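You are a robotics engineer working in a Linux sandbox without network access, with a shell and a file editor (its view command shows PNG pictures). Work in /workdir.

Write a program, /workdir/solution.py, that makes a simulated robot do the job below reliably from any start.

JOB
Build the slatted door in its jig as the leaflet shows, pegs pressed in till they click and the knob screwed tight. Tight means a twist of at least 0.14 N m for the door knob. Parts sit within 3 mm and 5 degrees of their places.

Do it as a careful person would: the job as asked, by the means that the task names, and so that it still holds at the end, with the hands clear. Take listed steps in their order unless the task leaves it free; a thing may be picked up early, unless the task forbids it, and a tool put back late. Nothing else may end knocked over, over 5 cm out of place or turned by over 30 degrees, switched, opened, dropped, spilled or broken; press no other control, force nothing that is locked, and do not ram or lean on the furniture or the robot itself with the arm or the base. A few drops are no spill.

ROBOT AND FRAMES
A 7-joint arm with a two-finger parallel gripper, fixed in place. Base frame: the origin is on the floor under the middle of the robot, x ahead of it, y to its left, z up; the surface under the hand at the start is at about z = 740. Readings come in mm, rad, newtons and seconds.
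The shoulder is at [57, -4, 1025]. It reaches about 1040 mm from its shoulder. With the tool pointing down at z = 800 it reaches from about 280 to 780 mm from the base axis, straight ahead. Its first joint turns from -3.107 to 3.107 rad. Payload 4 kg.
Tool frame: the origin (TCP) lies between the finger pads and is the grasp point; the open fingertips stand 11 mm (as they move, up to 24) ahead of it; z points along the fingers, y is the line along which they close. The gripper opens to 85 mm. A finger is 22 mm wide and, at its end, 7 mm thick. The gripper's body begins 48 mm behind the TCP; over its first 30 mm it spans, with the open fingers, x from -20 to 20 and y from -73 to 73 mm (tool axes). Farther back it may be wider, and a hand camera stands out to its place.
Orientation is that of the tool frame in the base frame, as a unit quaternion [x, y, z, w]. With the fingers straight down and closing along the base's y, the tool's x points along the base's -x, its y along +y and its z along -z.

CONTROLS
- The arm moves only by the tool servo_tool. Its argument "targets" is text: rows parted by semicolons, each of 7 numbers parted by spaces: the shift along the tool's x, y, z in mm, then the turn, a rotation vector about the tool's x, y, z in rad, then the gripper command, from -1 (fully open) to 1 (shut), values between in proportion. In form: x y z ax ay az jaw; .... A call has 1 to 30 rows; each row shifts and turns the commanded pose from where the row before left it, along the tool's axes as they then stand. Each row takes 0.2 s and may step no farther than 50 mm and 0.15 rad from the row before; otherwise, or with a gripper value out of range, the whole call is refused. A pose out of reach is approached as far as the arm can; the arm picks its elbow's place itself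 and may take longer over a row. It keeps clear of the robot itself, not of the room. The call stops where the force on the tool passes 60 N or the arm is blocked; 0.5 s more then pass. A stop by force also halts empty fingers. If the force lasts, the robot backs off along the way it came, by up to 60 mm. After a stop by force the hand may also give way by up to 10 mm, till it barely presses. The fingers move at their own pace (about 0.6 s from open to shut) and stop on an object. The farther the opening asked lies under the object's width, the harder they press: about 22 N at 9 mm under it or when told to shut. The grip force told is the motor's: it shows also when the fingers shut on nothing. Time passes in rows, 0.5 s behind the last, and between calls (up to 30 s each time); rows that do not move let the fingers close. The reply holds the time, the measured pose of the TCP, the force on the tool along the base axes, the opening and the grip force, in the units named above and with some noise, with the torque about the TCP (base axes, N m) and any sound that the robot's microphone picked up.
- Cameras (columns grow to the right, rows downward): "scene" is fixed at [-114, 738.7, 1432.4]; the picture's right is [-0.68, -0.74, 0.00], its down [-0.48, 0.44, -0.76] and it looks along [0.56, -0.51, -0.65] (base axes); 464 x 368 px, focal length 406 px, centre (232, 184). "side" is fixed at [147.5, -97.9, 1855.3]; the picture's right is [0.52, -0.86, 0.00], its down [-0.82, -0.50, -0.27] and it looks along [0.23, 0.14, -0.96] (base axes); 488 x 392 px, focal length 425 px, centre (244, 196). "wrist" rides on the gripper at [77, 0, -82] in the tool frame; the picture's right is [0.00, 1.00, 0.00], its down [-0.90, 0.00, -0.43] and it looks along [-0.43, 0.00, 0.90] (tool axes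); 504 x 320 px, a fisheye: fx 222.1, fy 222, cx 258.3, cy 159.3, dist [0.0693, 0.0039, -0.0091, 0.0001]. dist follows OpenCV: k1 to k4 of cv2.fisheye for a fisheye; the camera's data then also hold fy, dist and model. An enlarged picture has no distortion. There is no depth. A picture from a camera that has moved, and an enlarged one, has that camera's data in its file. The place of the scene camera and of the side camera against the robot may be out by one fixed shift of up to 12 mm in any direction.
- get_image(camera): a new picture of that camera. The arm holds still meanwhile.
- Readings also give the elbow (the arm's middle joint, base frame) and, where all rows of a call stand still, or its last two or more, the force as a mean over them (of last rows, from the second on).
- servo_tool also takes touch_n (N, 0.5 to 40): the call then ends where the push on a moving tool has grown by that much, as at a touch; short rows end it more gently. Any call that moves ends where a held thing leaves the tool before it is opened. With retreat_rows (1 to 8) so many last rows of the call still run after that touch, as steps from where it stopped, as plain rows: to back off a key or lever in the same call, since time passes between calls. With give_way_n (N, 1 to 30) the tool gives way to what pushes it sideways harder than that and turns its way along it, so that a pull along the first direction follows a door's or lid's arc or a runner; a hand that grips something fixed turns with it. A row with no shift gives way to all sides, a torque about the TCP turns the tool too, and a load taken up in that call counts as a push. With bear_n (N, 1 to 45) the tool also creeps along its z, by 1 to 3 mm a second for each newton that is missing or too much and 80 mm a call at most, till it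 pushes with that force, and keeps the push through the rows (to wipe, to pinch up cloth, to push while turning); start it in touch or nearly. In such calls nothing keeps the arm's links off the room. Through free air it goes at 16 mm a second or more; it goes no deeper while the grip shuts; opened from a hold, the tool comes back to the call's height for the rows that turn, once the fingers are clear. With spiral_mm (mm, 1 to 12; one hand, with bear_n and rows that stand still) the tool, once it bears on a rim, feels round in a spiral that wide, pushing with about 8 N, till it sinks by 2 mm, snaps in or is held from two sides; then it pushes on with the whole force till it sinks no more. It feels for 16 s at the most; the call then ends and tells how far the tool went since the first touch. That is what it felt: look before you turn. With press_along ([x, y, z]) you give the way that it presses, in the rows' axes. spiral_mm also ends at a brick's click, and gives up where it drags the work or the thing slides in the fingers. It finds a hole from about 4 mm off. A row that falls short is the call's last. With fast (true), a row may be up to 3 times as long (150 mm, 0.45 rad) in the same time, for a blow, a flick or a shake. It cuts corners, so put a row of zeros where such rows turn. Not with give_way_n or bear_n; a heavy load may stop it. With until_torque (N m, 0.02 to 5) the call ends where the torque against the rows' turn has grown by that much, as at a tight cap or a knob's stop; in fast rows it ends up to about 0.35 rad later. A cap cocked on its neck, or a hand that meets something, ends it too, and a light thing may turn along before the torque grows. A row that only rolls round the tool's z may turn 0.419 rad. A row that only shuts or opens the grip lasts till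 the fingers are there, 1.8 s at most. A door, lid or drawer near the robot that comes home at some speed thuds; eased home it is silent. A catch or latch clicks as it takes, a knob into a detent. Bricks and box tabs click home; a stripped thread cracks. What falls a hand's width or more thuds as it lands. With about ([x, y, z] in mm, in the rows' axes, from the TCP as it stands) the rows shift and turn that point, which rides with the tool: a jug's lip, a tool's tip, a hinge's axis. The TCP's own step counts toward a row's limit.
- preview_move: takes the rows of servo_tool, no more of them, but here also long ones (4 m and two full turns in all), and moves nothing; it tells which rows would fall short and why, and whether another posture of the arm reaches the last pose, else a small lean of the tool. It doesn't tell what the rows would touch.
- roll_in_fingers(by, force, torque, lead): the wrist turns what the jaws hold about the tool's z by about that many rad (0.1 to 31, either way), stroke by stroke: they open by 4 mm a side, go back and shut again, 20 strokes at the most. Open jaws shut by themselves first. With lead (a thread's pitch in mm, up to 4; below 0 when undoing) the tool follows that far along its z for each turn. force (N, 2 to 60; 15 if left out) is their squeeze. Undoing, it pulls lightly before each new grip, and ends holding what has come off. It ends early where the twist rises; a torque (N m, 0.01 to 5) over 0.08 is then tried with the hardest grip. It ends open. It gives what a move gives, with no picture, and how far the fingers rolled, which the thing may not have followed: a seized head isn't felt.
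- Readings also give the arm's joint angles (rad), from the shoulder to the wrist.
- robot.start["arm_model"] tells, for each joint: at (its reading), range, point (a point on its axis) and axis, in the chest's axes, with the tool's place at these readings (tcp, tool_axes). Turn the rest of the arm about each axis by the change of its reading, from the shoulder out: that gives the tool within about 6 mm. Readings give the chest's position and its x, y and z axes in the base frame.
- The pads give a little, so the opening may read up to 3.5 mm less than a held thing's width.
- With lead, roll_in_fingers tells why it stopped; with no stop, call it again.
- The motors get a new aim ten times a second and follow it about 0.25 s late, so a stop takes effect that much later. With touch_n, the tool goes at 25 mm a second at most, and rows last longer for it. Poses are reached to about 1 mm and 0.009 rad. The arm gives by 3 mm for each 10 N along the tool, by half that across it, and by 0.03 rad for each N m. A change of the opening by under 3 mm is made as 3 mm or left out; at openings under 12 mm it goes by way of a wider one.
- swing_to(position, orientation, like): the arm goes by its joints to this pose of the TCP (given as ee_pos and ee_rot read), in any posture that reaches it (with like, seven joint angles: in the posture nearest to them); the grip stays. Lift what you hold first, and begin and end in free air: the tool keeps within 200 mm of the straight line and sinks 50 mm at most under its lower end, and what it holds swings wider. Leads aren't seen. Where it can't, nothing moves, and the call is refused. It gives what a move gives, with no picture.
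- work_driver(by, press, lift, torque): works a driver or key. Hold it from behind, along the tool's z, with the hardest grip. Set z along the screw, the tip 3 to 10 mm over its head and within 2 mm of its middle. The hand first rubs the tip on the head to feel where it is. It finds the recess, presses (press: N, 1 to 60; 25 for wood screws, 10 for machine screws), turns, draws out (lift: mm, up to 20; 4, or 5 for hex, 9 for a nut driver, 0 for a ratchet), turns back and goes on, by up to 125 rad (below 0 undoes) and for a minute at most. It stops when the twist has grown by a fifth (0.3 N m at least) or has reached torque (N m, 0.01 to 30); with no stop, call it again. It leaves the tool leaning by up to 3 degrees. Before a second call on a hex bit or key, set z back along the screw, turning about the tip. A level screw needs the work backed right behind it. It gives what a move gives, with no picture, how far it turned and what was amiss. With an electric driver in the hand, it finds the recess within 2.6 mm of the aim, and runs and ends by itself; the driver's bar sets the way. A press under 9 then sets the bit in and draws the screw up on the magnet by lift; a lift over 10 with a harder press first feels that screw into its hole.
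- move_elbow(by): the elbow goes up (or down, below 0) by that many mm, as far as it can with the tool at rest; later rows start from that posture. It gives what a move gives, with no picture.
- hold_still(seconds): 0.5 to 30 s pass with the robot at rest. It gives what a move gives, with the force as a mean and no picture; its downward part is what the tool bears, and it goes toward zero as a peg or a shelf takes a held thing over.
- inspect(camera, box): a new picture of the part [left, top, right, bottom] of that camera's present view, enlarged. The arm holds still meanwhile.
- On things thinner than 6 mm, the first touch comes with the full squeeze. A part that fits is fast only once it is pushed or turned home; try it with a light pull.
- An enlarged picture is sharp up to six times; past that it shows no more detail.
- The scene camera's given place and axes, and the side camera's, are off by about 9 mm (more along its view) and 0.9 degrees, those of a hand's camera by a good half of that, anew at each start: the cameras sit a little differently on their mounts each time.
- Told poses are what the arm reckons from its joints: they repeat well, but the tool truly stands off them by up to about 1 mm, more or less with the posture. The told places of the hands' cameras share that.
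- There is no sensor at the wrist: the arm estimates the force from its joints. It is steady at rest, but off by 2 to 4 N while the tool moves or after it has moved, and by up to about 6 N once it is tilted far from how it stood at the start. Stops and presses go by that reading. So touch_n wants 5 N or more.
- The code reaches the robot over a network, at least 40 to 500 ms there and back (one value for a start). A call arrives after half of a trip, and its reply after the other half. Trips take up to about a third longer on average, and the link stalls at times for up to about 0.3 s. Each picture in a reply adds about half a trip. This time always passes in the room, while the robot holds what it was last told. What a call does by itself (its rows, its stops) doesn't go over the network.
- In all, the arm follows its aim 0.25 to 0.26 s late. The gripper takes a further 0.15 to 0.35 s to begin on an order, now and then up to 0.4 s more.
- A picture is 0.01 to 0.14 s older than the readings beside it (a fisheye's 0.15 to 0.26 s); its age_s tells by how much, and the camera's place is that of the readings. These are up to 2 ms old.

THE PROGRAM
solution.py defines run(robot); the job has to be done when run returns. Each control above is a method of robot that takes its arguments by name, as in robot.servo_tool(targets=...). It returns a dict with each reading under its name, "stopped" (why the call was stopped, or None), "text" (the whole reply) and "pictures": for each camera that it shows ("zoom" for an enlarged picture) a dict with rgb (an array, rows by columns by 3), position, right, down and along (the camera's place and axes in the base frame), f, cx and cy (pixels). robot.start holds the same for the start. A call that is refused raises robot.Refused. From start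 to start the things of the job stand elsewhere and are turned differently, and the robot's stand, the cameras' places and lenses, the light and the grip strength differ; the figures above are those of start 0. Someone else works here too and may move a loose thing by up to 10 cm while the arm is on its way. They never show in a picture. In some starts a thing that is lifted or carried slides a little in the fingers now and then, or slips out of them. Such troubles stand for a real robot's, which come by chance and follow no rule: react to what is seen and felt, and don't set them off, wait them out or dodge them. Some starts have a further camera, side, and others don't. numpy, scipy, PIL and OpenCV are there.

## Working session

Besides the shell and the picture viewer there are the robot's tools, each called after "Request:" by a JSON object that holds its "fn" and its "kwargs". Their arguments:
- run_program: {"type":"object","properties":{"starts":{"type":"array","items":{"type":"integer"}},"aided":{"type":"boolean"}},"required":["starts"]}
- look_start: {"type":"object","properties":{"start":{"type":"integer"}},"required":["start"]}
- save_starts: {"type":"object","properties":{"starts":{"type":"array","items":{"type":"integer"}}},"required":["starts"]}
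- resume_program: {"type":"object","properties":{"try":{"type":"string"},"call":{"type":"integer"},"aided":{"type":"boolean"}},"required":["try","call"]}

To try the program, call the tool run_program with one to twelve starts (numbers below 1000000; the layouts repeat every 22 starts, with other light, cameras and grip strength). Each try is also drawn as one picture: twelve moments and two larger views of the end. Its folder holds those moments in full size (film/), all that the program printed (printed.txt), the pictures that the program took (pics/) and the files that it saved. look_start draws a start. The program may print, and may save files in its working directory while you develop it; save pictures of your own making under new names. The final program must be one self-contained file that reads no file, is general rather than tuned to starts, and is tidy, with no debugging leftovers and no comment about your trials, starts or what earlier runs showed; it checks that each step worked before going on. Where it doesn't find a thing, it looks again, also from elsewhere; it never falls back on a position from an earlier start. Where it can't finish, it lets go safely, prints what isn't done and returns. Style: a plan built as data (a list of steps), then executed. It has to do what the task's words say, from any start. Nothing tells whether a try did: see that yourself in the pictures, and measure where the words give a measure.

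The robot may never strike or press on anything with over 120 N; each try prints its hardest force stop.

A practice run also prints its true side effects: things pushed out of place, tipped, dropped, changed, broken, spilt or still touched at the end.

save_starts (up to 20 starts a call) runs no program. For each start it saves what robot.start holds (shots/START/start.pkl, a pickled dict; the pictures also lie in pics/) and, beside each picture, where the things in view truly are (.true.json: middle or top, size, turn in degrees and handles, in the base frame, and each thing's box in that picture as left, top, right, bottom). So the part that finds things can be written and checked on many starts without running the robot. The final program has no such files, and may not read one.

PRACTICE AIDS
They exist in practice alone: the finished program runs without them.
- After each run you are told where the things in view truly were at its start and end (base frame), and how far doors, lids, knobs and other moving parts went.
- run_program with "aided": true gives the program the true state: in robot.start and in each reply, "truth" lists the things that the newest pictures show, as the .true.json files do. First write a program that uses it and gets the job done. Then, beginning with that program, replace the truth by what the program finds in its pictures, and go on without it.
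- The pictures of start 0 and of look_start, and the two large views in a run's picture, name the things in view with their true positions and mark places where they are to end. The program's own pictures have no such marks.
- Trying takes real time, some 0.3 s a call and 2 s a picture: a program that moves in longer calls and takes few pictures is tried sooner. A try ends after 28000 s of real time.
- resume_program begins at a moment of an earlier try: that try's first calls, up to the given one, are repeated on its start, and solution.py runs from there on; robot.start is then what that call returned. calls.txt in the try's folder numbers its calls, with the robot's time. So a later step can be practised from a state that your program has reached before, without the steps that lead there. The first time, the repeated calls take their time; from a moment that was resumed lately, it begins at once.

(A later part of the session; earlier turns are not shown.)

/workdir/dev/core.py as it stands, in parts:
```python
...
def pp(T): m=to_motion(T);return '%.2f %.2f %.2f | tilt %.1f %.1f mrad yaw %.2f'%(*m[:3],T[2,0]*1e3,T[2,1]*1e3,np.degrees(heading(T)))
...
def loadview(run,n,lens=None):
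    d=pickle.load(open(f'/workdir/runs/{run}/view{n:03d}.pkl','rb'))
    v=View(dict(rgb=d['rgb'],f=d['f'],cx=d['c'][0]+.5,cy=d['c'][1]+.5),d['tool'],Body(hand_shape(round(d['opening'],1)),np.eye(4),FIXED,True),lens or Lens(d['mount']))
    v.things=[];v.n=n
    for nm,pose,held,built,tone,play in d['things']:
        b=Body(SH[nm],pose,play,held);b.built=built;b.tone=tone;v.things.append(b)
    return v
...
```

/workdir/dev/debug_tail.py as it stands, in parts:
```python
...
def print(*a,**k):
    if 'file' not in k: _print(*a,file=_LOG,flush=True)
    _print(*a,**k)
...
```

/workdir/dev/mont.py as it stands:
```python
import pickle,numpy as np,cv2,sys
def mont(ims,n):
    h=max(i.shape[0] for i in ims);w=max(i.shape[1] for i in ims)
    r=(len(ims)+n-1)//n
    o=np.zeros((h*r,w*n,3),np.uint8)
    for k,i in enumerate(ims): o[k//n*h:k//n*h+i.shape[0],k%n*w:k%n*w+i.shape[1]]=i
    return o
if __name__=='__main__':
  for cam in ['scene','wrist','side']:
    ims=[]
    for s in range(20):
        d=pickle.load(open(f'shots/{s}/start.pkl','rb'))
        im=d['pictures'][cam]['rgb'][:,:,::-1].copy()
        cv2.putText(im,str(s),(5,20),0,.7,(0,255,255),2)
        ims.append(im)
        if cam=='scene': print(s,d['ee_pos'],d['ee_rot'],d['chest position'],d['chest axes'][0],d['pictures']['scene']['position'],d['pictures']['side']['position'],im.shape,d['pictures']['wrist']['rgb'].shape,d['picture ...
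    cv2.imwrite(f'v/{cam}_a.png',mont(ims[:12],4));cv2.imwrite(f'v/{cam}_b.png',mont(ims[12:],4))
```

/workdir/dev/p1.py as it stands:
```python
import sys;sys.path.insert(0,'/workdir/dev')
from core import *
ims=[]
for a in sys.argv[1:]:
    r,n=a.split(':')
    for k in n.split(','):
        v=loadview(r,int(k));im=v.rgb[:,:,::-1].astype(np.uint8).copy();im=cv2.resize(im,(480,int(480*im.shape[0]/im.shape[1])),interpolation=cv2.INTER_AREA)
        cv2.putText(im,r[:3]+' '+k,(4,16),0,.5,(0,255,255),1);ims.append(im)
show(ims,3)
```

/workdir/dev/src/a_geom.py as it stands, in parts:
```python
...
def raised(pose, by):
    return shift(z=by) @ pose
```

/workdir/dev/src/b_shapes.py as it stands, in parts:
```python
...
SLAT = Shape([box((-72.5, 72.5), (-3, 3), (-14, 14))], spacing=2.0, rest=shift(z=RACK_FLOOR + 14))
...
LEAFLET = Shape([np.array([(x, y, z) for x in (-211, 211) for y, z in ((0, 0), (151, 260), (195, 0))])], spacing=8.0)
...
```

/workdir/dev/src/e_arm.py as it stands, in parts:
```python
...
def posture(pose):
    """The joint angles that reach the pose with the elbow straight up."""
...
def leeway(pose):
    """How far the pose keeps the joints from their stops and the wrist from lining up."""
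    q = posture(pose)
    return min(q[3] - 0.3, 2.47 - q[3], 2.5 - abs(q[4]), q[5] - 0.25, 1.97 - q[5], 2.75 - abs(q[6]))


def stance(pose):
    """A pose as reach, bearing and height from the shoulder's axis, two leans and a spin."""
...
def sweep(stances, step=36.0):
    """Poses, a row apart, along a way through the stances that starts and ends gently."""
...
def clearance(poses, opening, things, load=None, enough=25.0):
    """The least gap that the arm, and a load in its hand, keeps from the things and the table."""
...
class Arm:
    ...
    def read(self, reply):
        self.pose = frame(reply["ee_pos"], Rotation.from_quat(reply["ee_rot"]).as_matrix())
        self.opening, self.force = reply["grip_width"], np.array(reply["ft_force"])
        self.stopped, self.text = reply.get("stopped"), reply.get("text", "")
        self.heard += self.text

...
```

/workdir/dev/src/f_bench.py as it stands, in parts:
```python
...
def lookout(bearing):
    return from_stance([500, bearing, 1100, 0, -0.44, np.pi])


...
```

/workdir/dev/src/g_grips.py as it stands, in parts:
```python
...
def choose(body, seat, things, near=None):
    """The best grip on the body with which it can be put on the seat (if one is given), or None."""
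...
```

View /workdir/v/a.png

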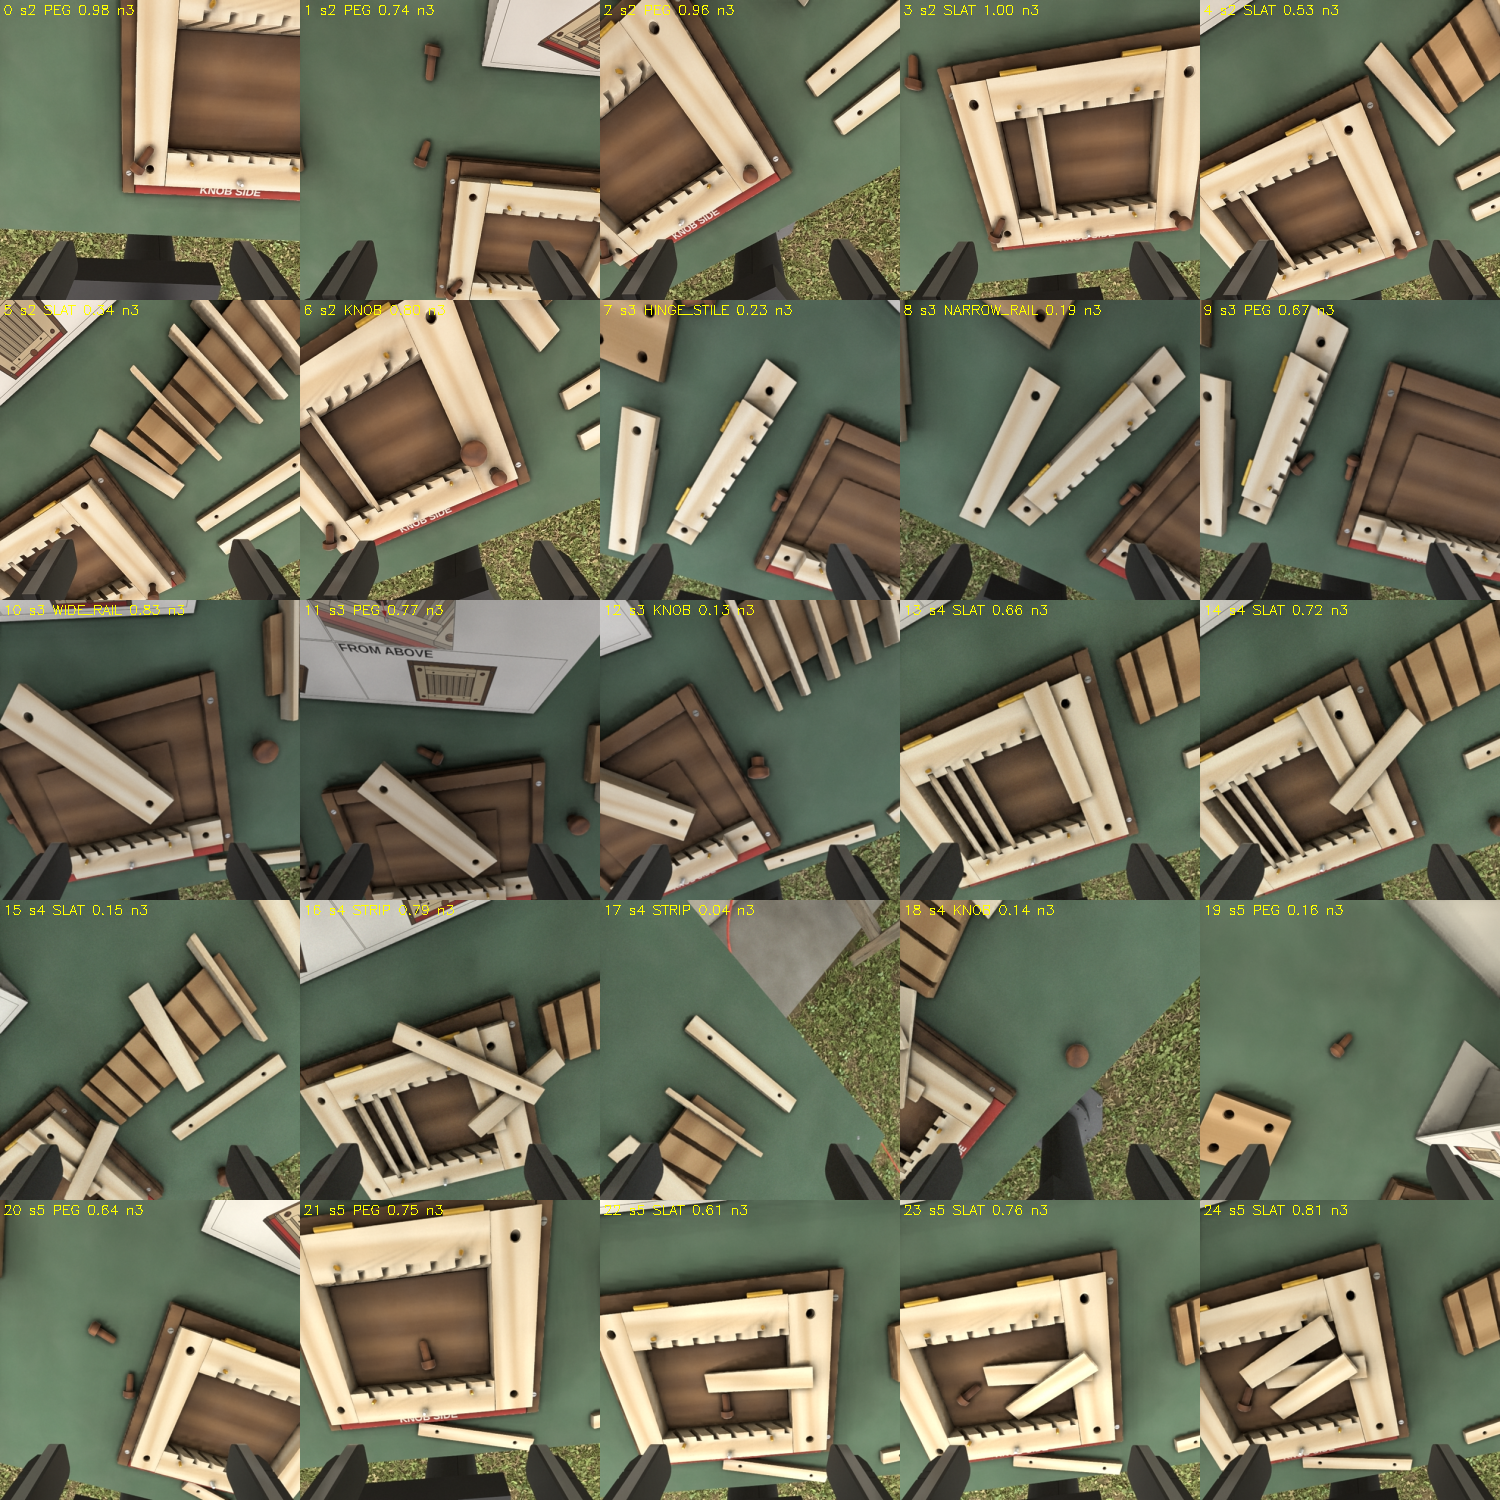

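View /workdir/v/b.png

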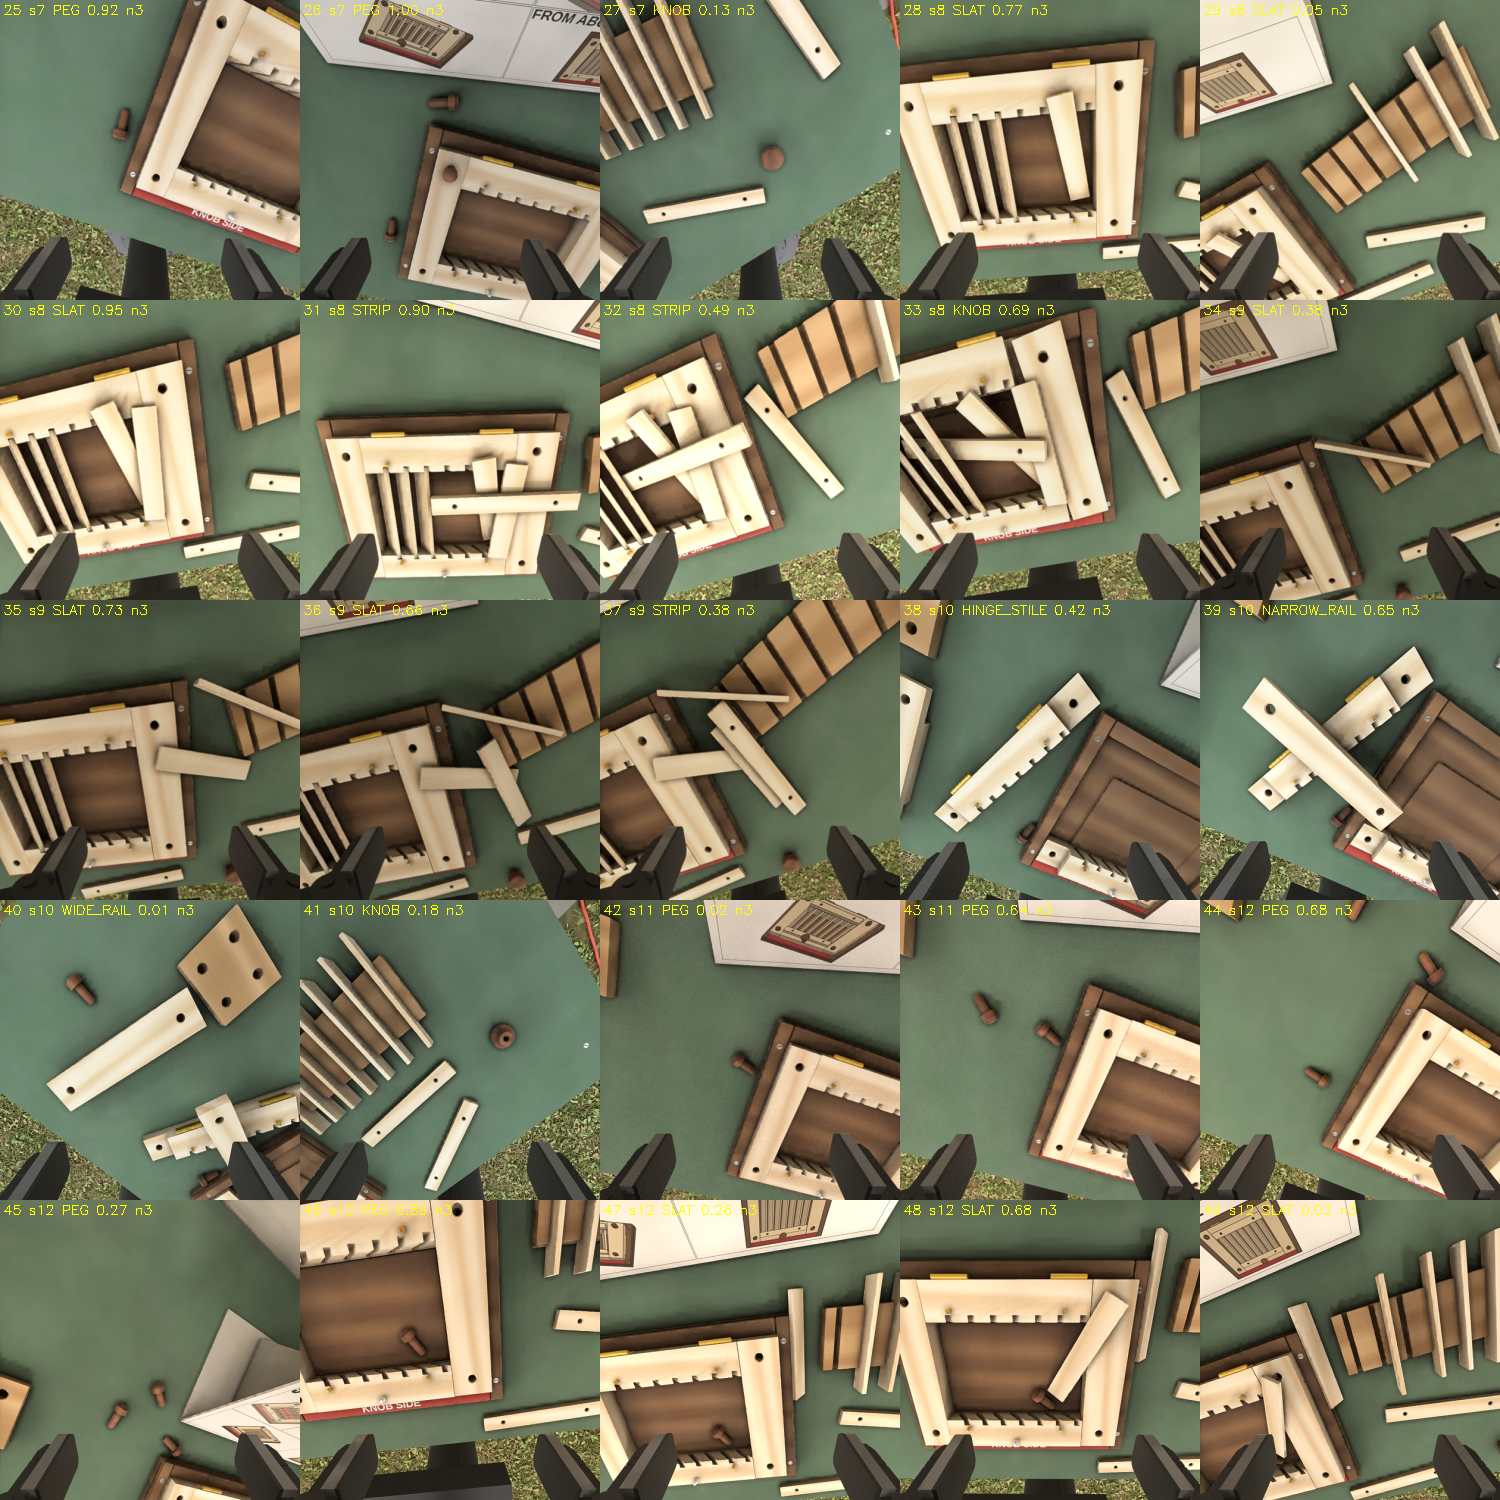

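```bash
cd /workdir; for s in 5 11 12; do echo == $s; grep -B6 -A3 "stopped short" runs/018_start$s/log.txt | cut -c1-330 | head -24; done; echo == 7;  grep -B4 "no clear" runs/018_start7/log.txt | cut -c1-200 | head -24; echo == 9; grep -E "found|survey" runs/018_start9/log.txt | head -24 | cut -c1-70 | paste - -
```

```text
== 5
   DROP SLAT 0.8136231523768572 [ 487.68 -102.22  765.  ] [47, 48, 49]
   STEP 18 0 call 196
   spot KNOB 50 1.00/73 [-0.2 0.2 -0.2 | 0 -0 5]
   choice 10.6 [30.    7.    3.14  3.  ] stance [612.12  -0.98 778.1   -0.     0.     4.66] q [-0.98  0.98  0.    1.17  0.    0.99  1.52]
   gripped 30.0 err [0.7 0.3 0.9 | 1 -4 -3] [-0.6  1.9  1.2]
   [473.4] [388.8, 73.7, 914.9] 85.3 out of reach, approached as far as the arm can: row 10 (row 10: joint 1, 6 at its end (1 is at the shoulder); short by 7.0 mm and 0.052 rad)
the knob Trouble('the arm stopped short (None)')
END 6 real 668
== 11
   spot PEG 29 0.96/60 [0.3 -1.4 0.6 | 31 -0 5]
   choice 11.1 [17.6   7.    1.57 12.  ] stance [471.27   0.52 768.6   -0.18   0.61   3.43] q [0.6  1.17 0.   0.98 0.13 1.62 0.18]
   gripped 18.0 err [0.4 -0.5 -0.2 | -3 -3 -3] [-0.2 -0.9  0.9]
   DROP PEG 0.6357311708124603 [555.8  167.15 765.  ] [30, 31, 32]
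   STEP 7 0 call 120
   [320.6] [653.9, 411.3, 840.1] 59.8 out of reach, approached as far as the arm can: row 14 (row 14: joint 1 at its end (1 is at the shoulder); short by 13.0 mm and 0.017 rad)
peg 4 Trouble('the arm stopped short (None)')
   [325.1] [654.4, 410.7, 860.7] 67.7 out of reach, approached as far as the arm can: row 3 (row 3: joint 1 at its end (1 is at the shoulder); short by 11.0 mm and 0.0 rad)
Trouble('the arm stopped short (None)')
END 2 real 513
== 12
   DROP SLAT 0.021989136126136757 [ 550.49 -164.57  765.  ] [46, 47, 48]
   STEP 18 0 call 184
   spot KNOB 49 1.00/78 [0.6 -0.7 -0.0 | -0 -0 22]
   choice 10.6 [30.    7.    0.52  3.  ] stance [456.47  -0.94 777.62  -0.     0.     4.63] q [-0.94  0.71  0.    1.81  0.    0.62  1.48]
   gripped 29.6 err [0.2 0.3 -0.7 | 1 2 -2] [-1.   0.6 -0.3]
   [450.3] [369.9, 97.7, 923.4] 85.2 out of reach, approached as far as the arm can: row 9 (row 9: joint 1 at its end (1 is at the shoulder); short by 10.0 mm and 0.07 rad)
the knob Trouble('the arm stopped short (None)')
END 6 real 643
== 7
   choice 11.5 [17.6   7.    1.57 12.  ] stance [845.13   0.53 767.12  -0.55  -0.58   2.38] q [ 0.75  1.38  0.    0.6   0.89  0.88 -1.48]
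   gripped 17.6 err [0.7 0.4 0.1 | 4 2 2] [1.2 0.6 1.1]
   DROP PEG 0.9951088387411362 [669.84 166.03 765.  ] [29, 30, 31]
   STEP 7 0 call 111
peg 4 Trouble('no clear way')
   STEP 8 1 call 114
   STEP 9 0 call 114
slat 1 Trouble('no clear way')
   STEP 12 0 call 117
slat 4 Trouble('no clear way')
   STEP 14 0 call 120
slat 6 Trouble('no clear way')
== 9
   found LEAFLET 1.00 715.15 30.27 740.73 t 1.9 0.6 y -94.64	   found STRIP 0.99 391.69 -285.38 740.06 t -0.1 -0.0 y 96.70
   found SLAT 0.99 563.69 -224.75 762.05 t 0.3 -0.0 y 17.21	   found SLAT 0.98 553.22 -191.46 762.11 t 0.3 0.0 y 17.19
   found NARROW_RAIL 0.98 411.95 427.99 739.97 t 0.4 0.2 y -176.58	   found SLAT 0.98 574.32 -258.21 762.02 t -0.1 0.1 y -162.83
   found SLAT 0.96 584.37 -291.34 761.96 t -0.0 -0.1 y 17.22	   found BLOCK 0.96 612.01 458.29 739.73 t 0.8 -1.0 y -90.04
   found JIG 0.96 481.05 44.36 752.38 t 0.8 1.1 y -90.04	   found SLAT 0.96 615.41 -391.40 761.94 t -0.1 -0.1 y 17.16
   found SLAT 0.95 605.01 -357.90 761.98 t 0.0 -0.0 y 17.21	   found WIDE_RAIL 0.93 374.25 570.77 740.11 t -0.2 -0.3 y 48.63
   found HINGE_STILE 0.93 461.42 348.84 739.92 t 0.7 -0.2 y 3.49	   found SLAT 0.92 594.93 -324.51 761.99 t 0.0 -0.0 y 17.22
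   found KNOB_STILE 0.92 482.01 280.02 740.27 t 0.8 -0.8 y -0.35	   found PEG 0.98 683.51 280.50 749.51 t 985.7 -0.0 y 88.09
   found PEG 0.97 695.01 488.61 749.38 t 985.7 -0.0 y 129.94	   found PEG 0.94 627.09 604.62 749.54 t 985.7 0.0 y -136.41
   found PEG 0.81 504.31 220.82 749.37 t 985.7 -0.0 y 155.91	   survey 20 482.16 44.98 752.00 t 0.0 0.0 y -90.06
   found KNOB_STILE 0.96 455.10 270.36 739.94 t 2.1 0.5 y -0.17	   found SLAT 0.81 477.22 -173.51 761.94 t -0.1 0.0 y 16.49
   found SLAT 0.79 578.28 -179.04 762.13 t 0.1 -0.0 y -114.78	   found SLAT 0.75 302.74 -620.76 762.00 t 0.0 0.0 y -10.51
```

```bash
cd /workdir; cat > dev/p7.py <<'E'
exec(open('/workdir/dev/core.py').read())
for run,ns in (('018_start5',range(47,50)),('018_start11',range(26,33)),('018_start12',range(46,50)),('018_start7',range(29,32))):
    print(run,[posture(loadview(run,n).told)[1].round(2) for n in ns])
print(posture(lookout(0)))
v=loadview('018_start7',31);print(stance(v.told),posture(v.told),leeway(v.told),clearance([v.told],85,v.things))
for t in v.things:
    if t.shape in (LEAFLET,): print(pp(t.pose))
b=[t for t in v.things if t.shape is SLAT][0];ch=choose(b,None,v.things);goal=raised(ch.tool,55)
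a,b=stance(v.told),stance(goal);print(b)
for rise, reach in sorted(product((0, 80, 240), (900, 560, 350)), key=lambda w: w[0] - w[1] / 3):
    high = [np.r_[end[:2], max(a[2], b[2]) + rise, end[3:]] for end in (a, b)]
    drawn = [np.r_[np.clip(end[0], 330, reach), end[1:3], 0, 0, end[5]] for end in high]
    for vias in ([[], high] if reach == 900 else [[high[0], *drawn, high[1]], drawn]):
        path = sweep([a, *vias, b]);joints = np.array([posture(pose) for pose in (v.told, *path)])
        print(rise,reach,'%.2f %.2f %.1f'%(min(map(leeway, path)),abs(np.diff(joints, axis=0)).max(),clearance(path,85,v.things)),end=' | ')
E
python3 dev/p7.py; python3 dev/p1.py 018_start9:1,2,3,4,6,7
```

```text
018_start5 [np.float64(0.37), np.float64(0.24), np.float64(0.55)]
018_start11 [np.float64(0.45), np.float64(0.37), np.float64(1.05), np.float64(1.09), np.float64(0.57), np.float64(0.38), np.float64(0.31)]
018_start12 [np.float64(0.55), np.float64(0.36), np.float64(0.31), np.float64(0.61)]
018_start7 [np.float64(0.85), np.float64(0.55), np.float64(0.44)]
[-0.    0.14  0.    1.62 -0.    0.93 -0.  ]
[496.99   0.2  901.5    0.24  -0.8    3.14] [-0.03  0.44  0.    2.36 -2.37  0.55  2.53] 0.11318793343217193 25.0
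785.62 132.20 741.97 | tilt 0.9 2.8 mrad yaw -80.60
[689.48  -0.45 844.31  -0.     0.     3.29]
0 900 -0.00 0.49 25.0 | 0 900 0.00 0.50 25.0 | 80 900 -0.00 0.49 25.0 | 80 900 -0.30 0.37 25.0 | 0 560 0.02 0.88 25.0 | 0 560 0.02 0.88 25.0 | 0 350 -0.01 0.77 25.0 | 0 350 -0.01 0.77 25.0 | 80 560 -0.30 0.66 25.0 | 80 560 0.02 0.88 25.0 | 240 900 -0.00 0.49 25.0 | 240 900 -0.30 0.46 25.0 | 80 350 -0.30 0.62 25.0 | 80 350 0.03 0.87 25.0 | 240 560 -0.30 0.46 25.0 | 240 560 0.05 1.06 25.0 | 240 350 -0.30 0.51 25.0 | 240 350 0.05 0.81 25.0 | 
```

View /workdir/v/m.png

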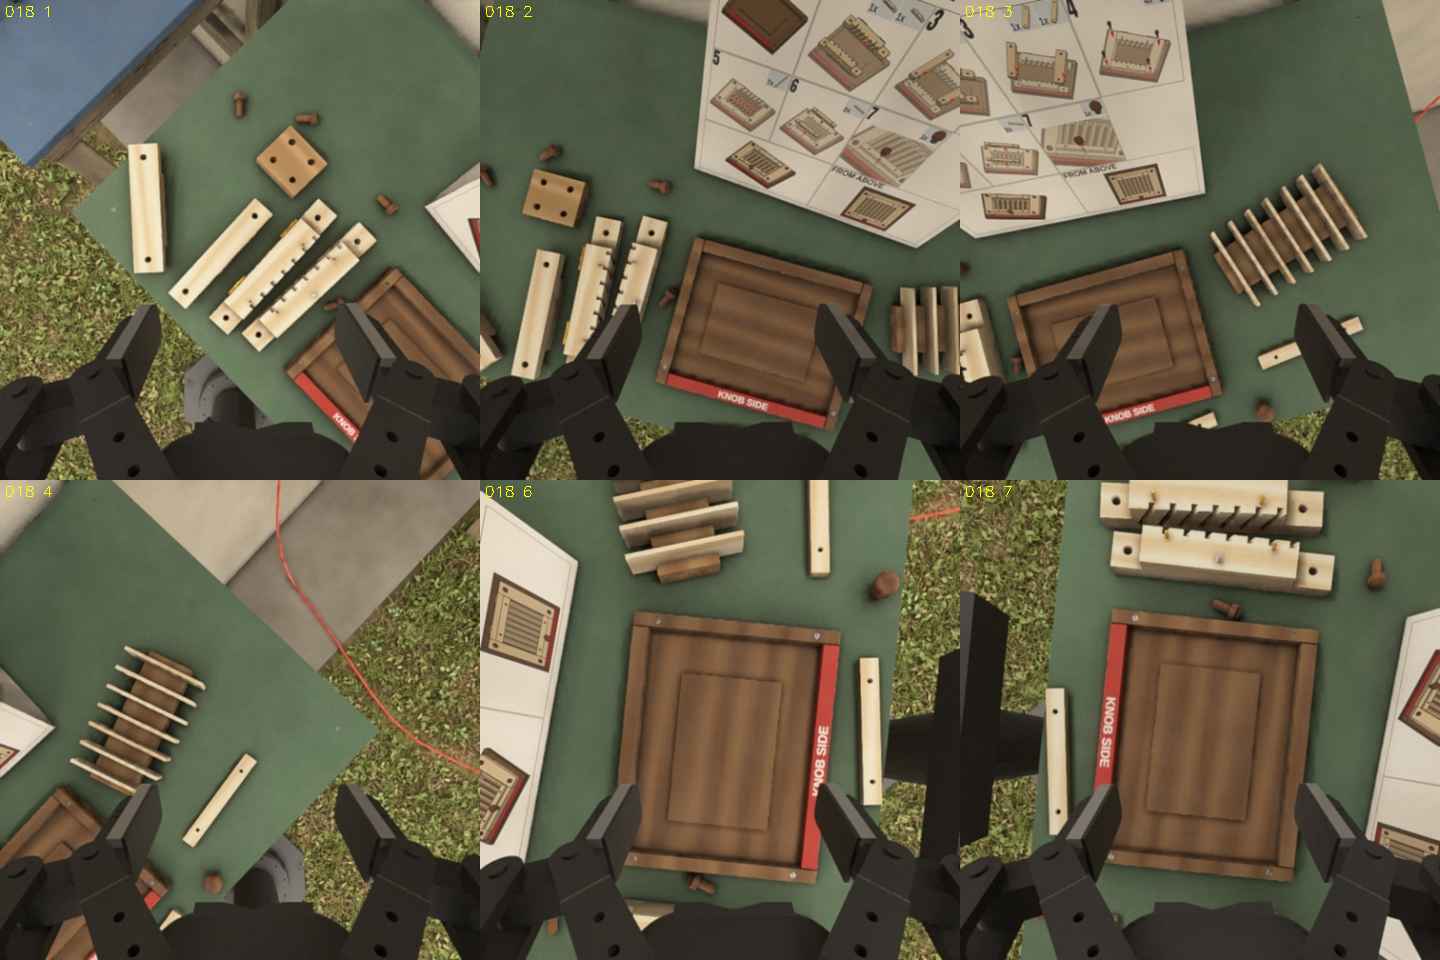

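```bash
cd /workdir; ls; ls dev dev/src; wc -l dev/src/*.py; cat dev/build.sh
```

```text
__pycache__
dev
pics
runs
shots
solution.py
start0
v
dev:
build.sh
cal0.npy
cal0.py
core.py
debug_tail.py
dims.py
lib0.py
m.py
mont.py
old_g_job.py
ortho.py
p1.py
p2.py
p3.py
p4.py
p5.py
p6.py
p7.py
s0.pkl
src
t1.py
t2.py
t3.py
t4.py
t_drop.py
t_knob.py
t_land.py
t_run.py
t_survey.py
u1.py
u2.py
u3.py
u4.py
u5.py
u6.py
u7.py
u8.py
u9.py
w1.py
w2.py
w3.py
w4.py
w5.py
w6.py
w7.py
w8.py
x_base.py

dev/src:
a_geom.py
b_shapes.py
c_vision.py
d_find.py
e_arm.py
f_bench.py
g_grips.py
h_job.py
   90 dev/src/a_geom.py
  186 dev/src/b_shapes.py
  176 dev/src/c_vision.py
  106 dev/src/d_find.py
  172 dev/src/e_arm.py
  220 dev/src/f_bench.py
  121 dev/src/g_grips.py
  259 dev/src/h_job.py
 1330 total
#!/bin/sh
# build.sh [extra files appended]
cd /workdir && cat dev/src/[a-z]_*.py "$@" > solution.py && python3 -m py_compile solution.py && wc -l solution.py
```

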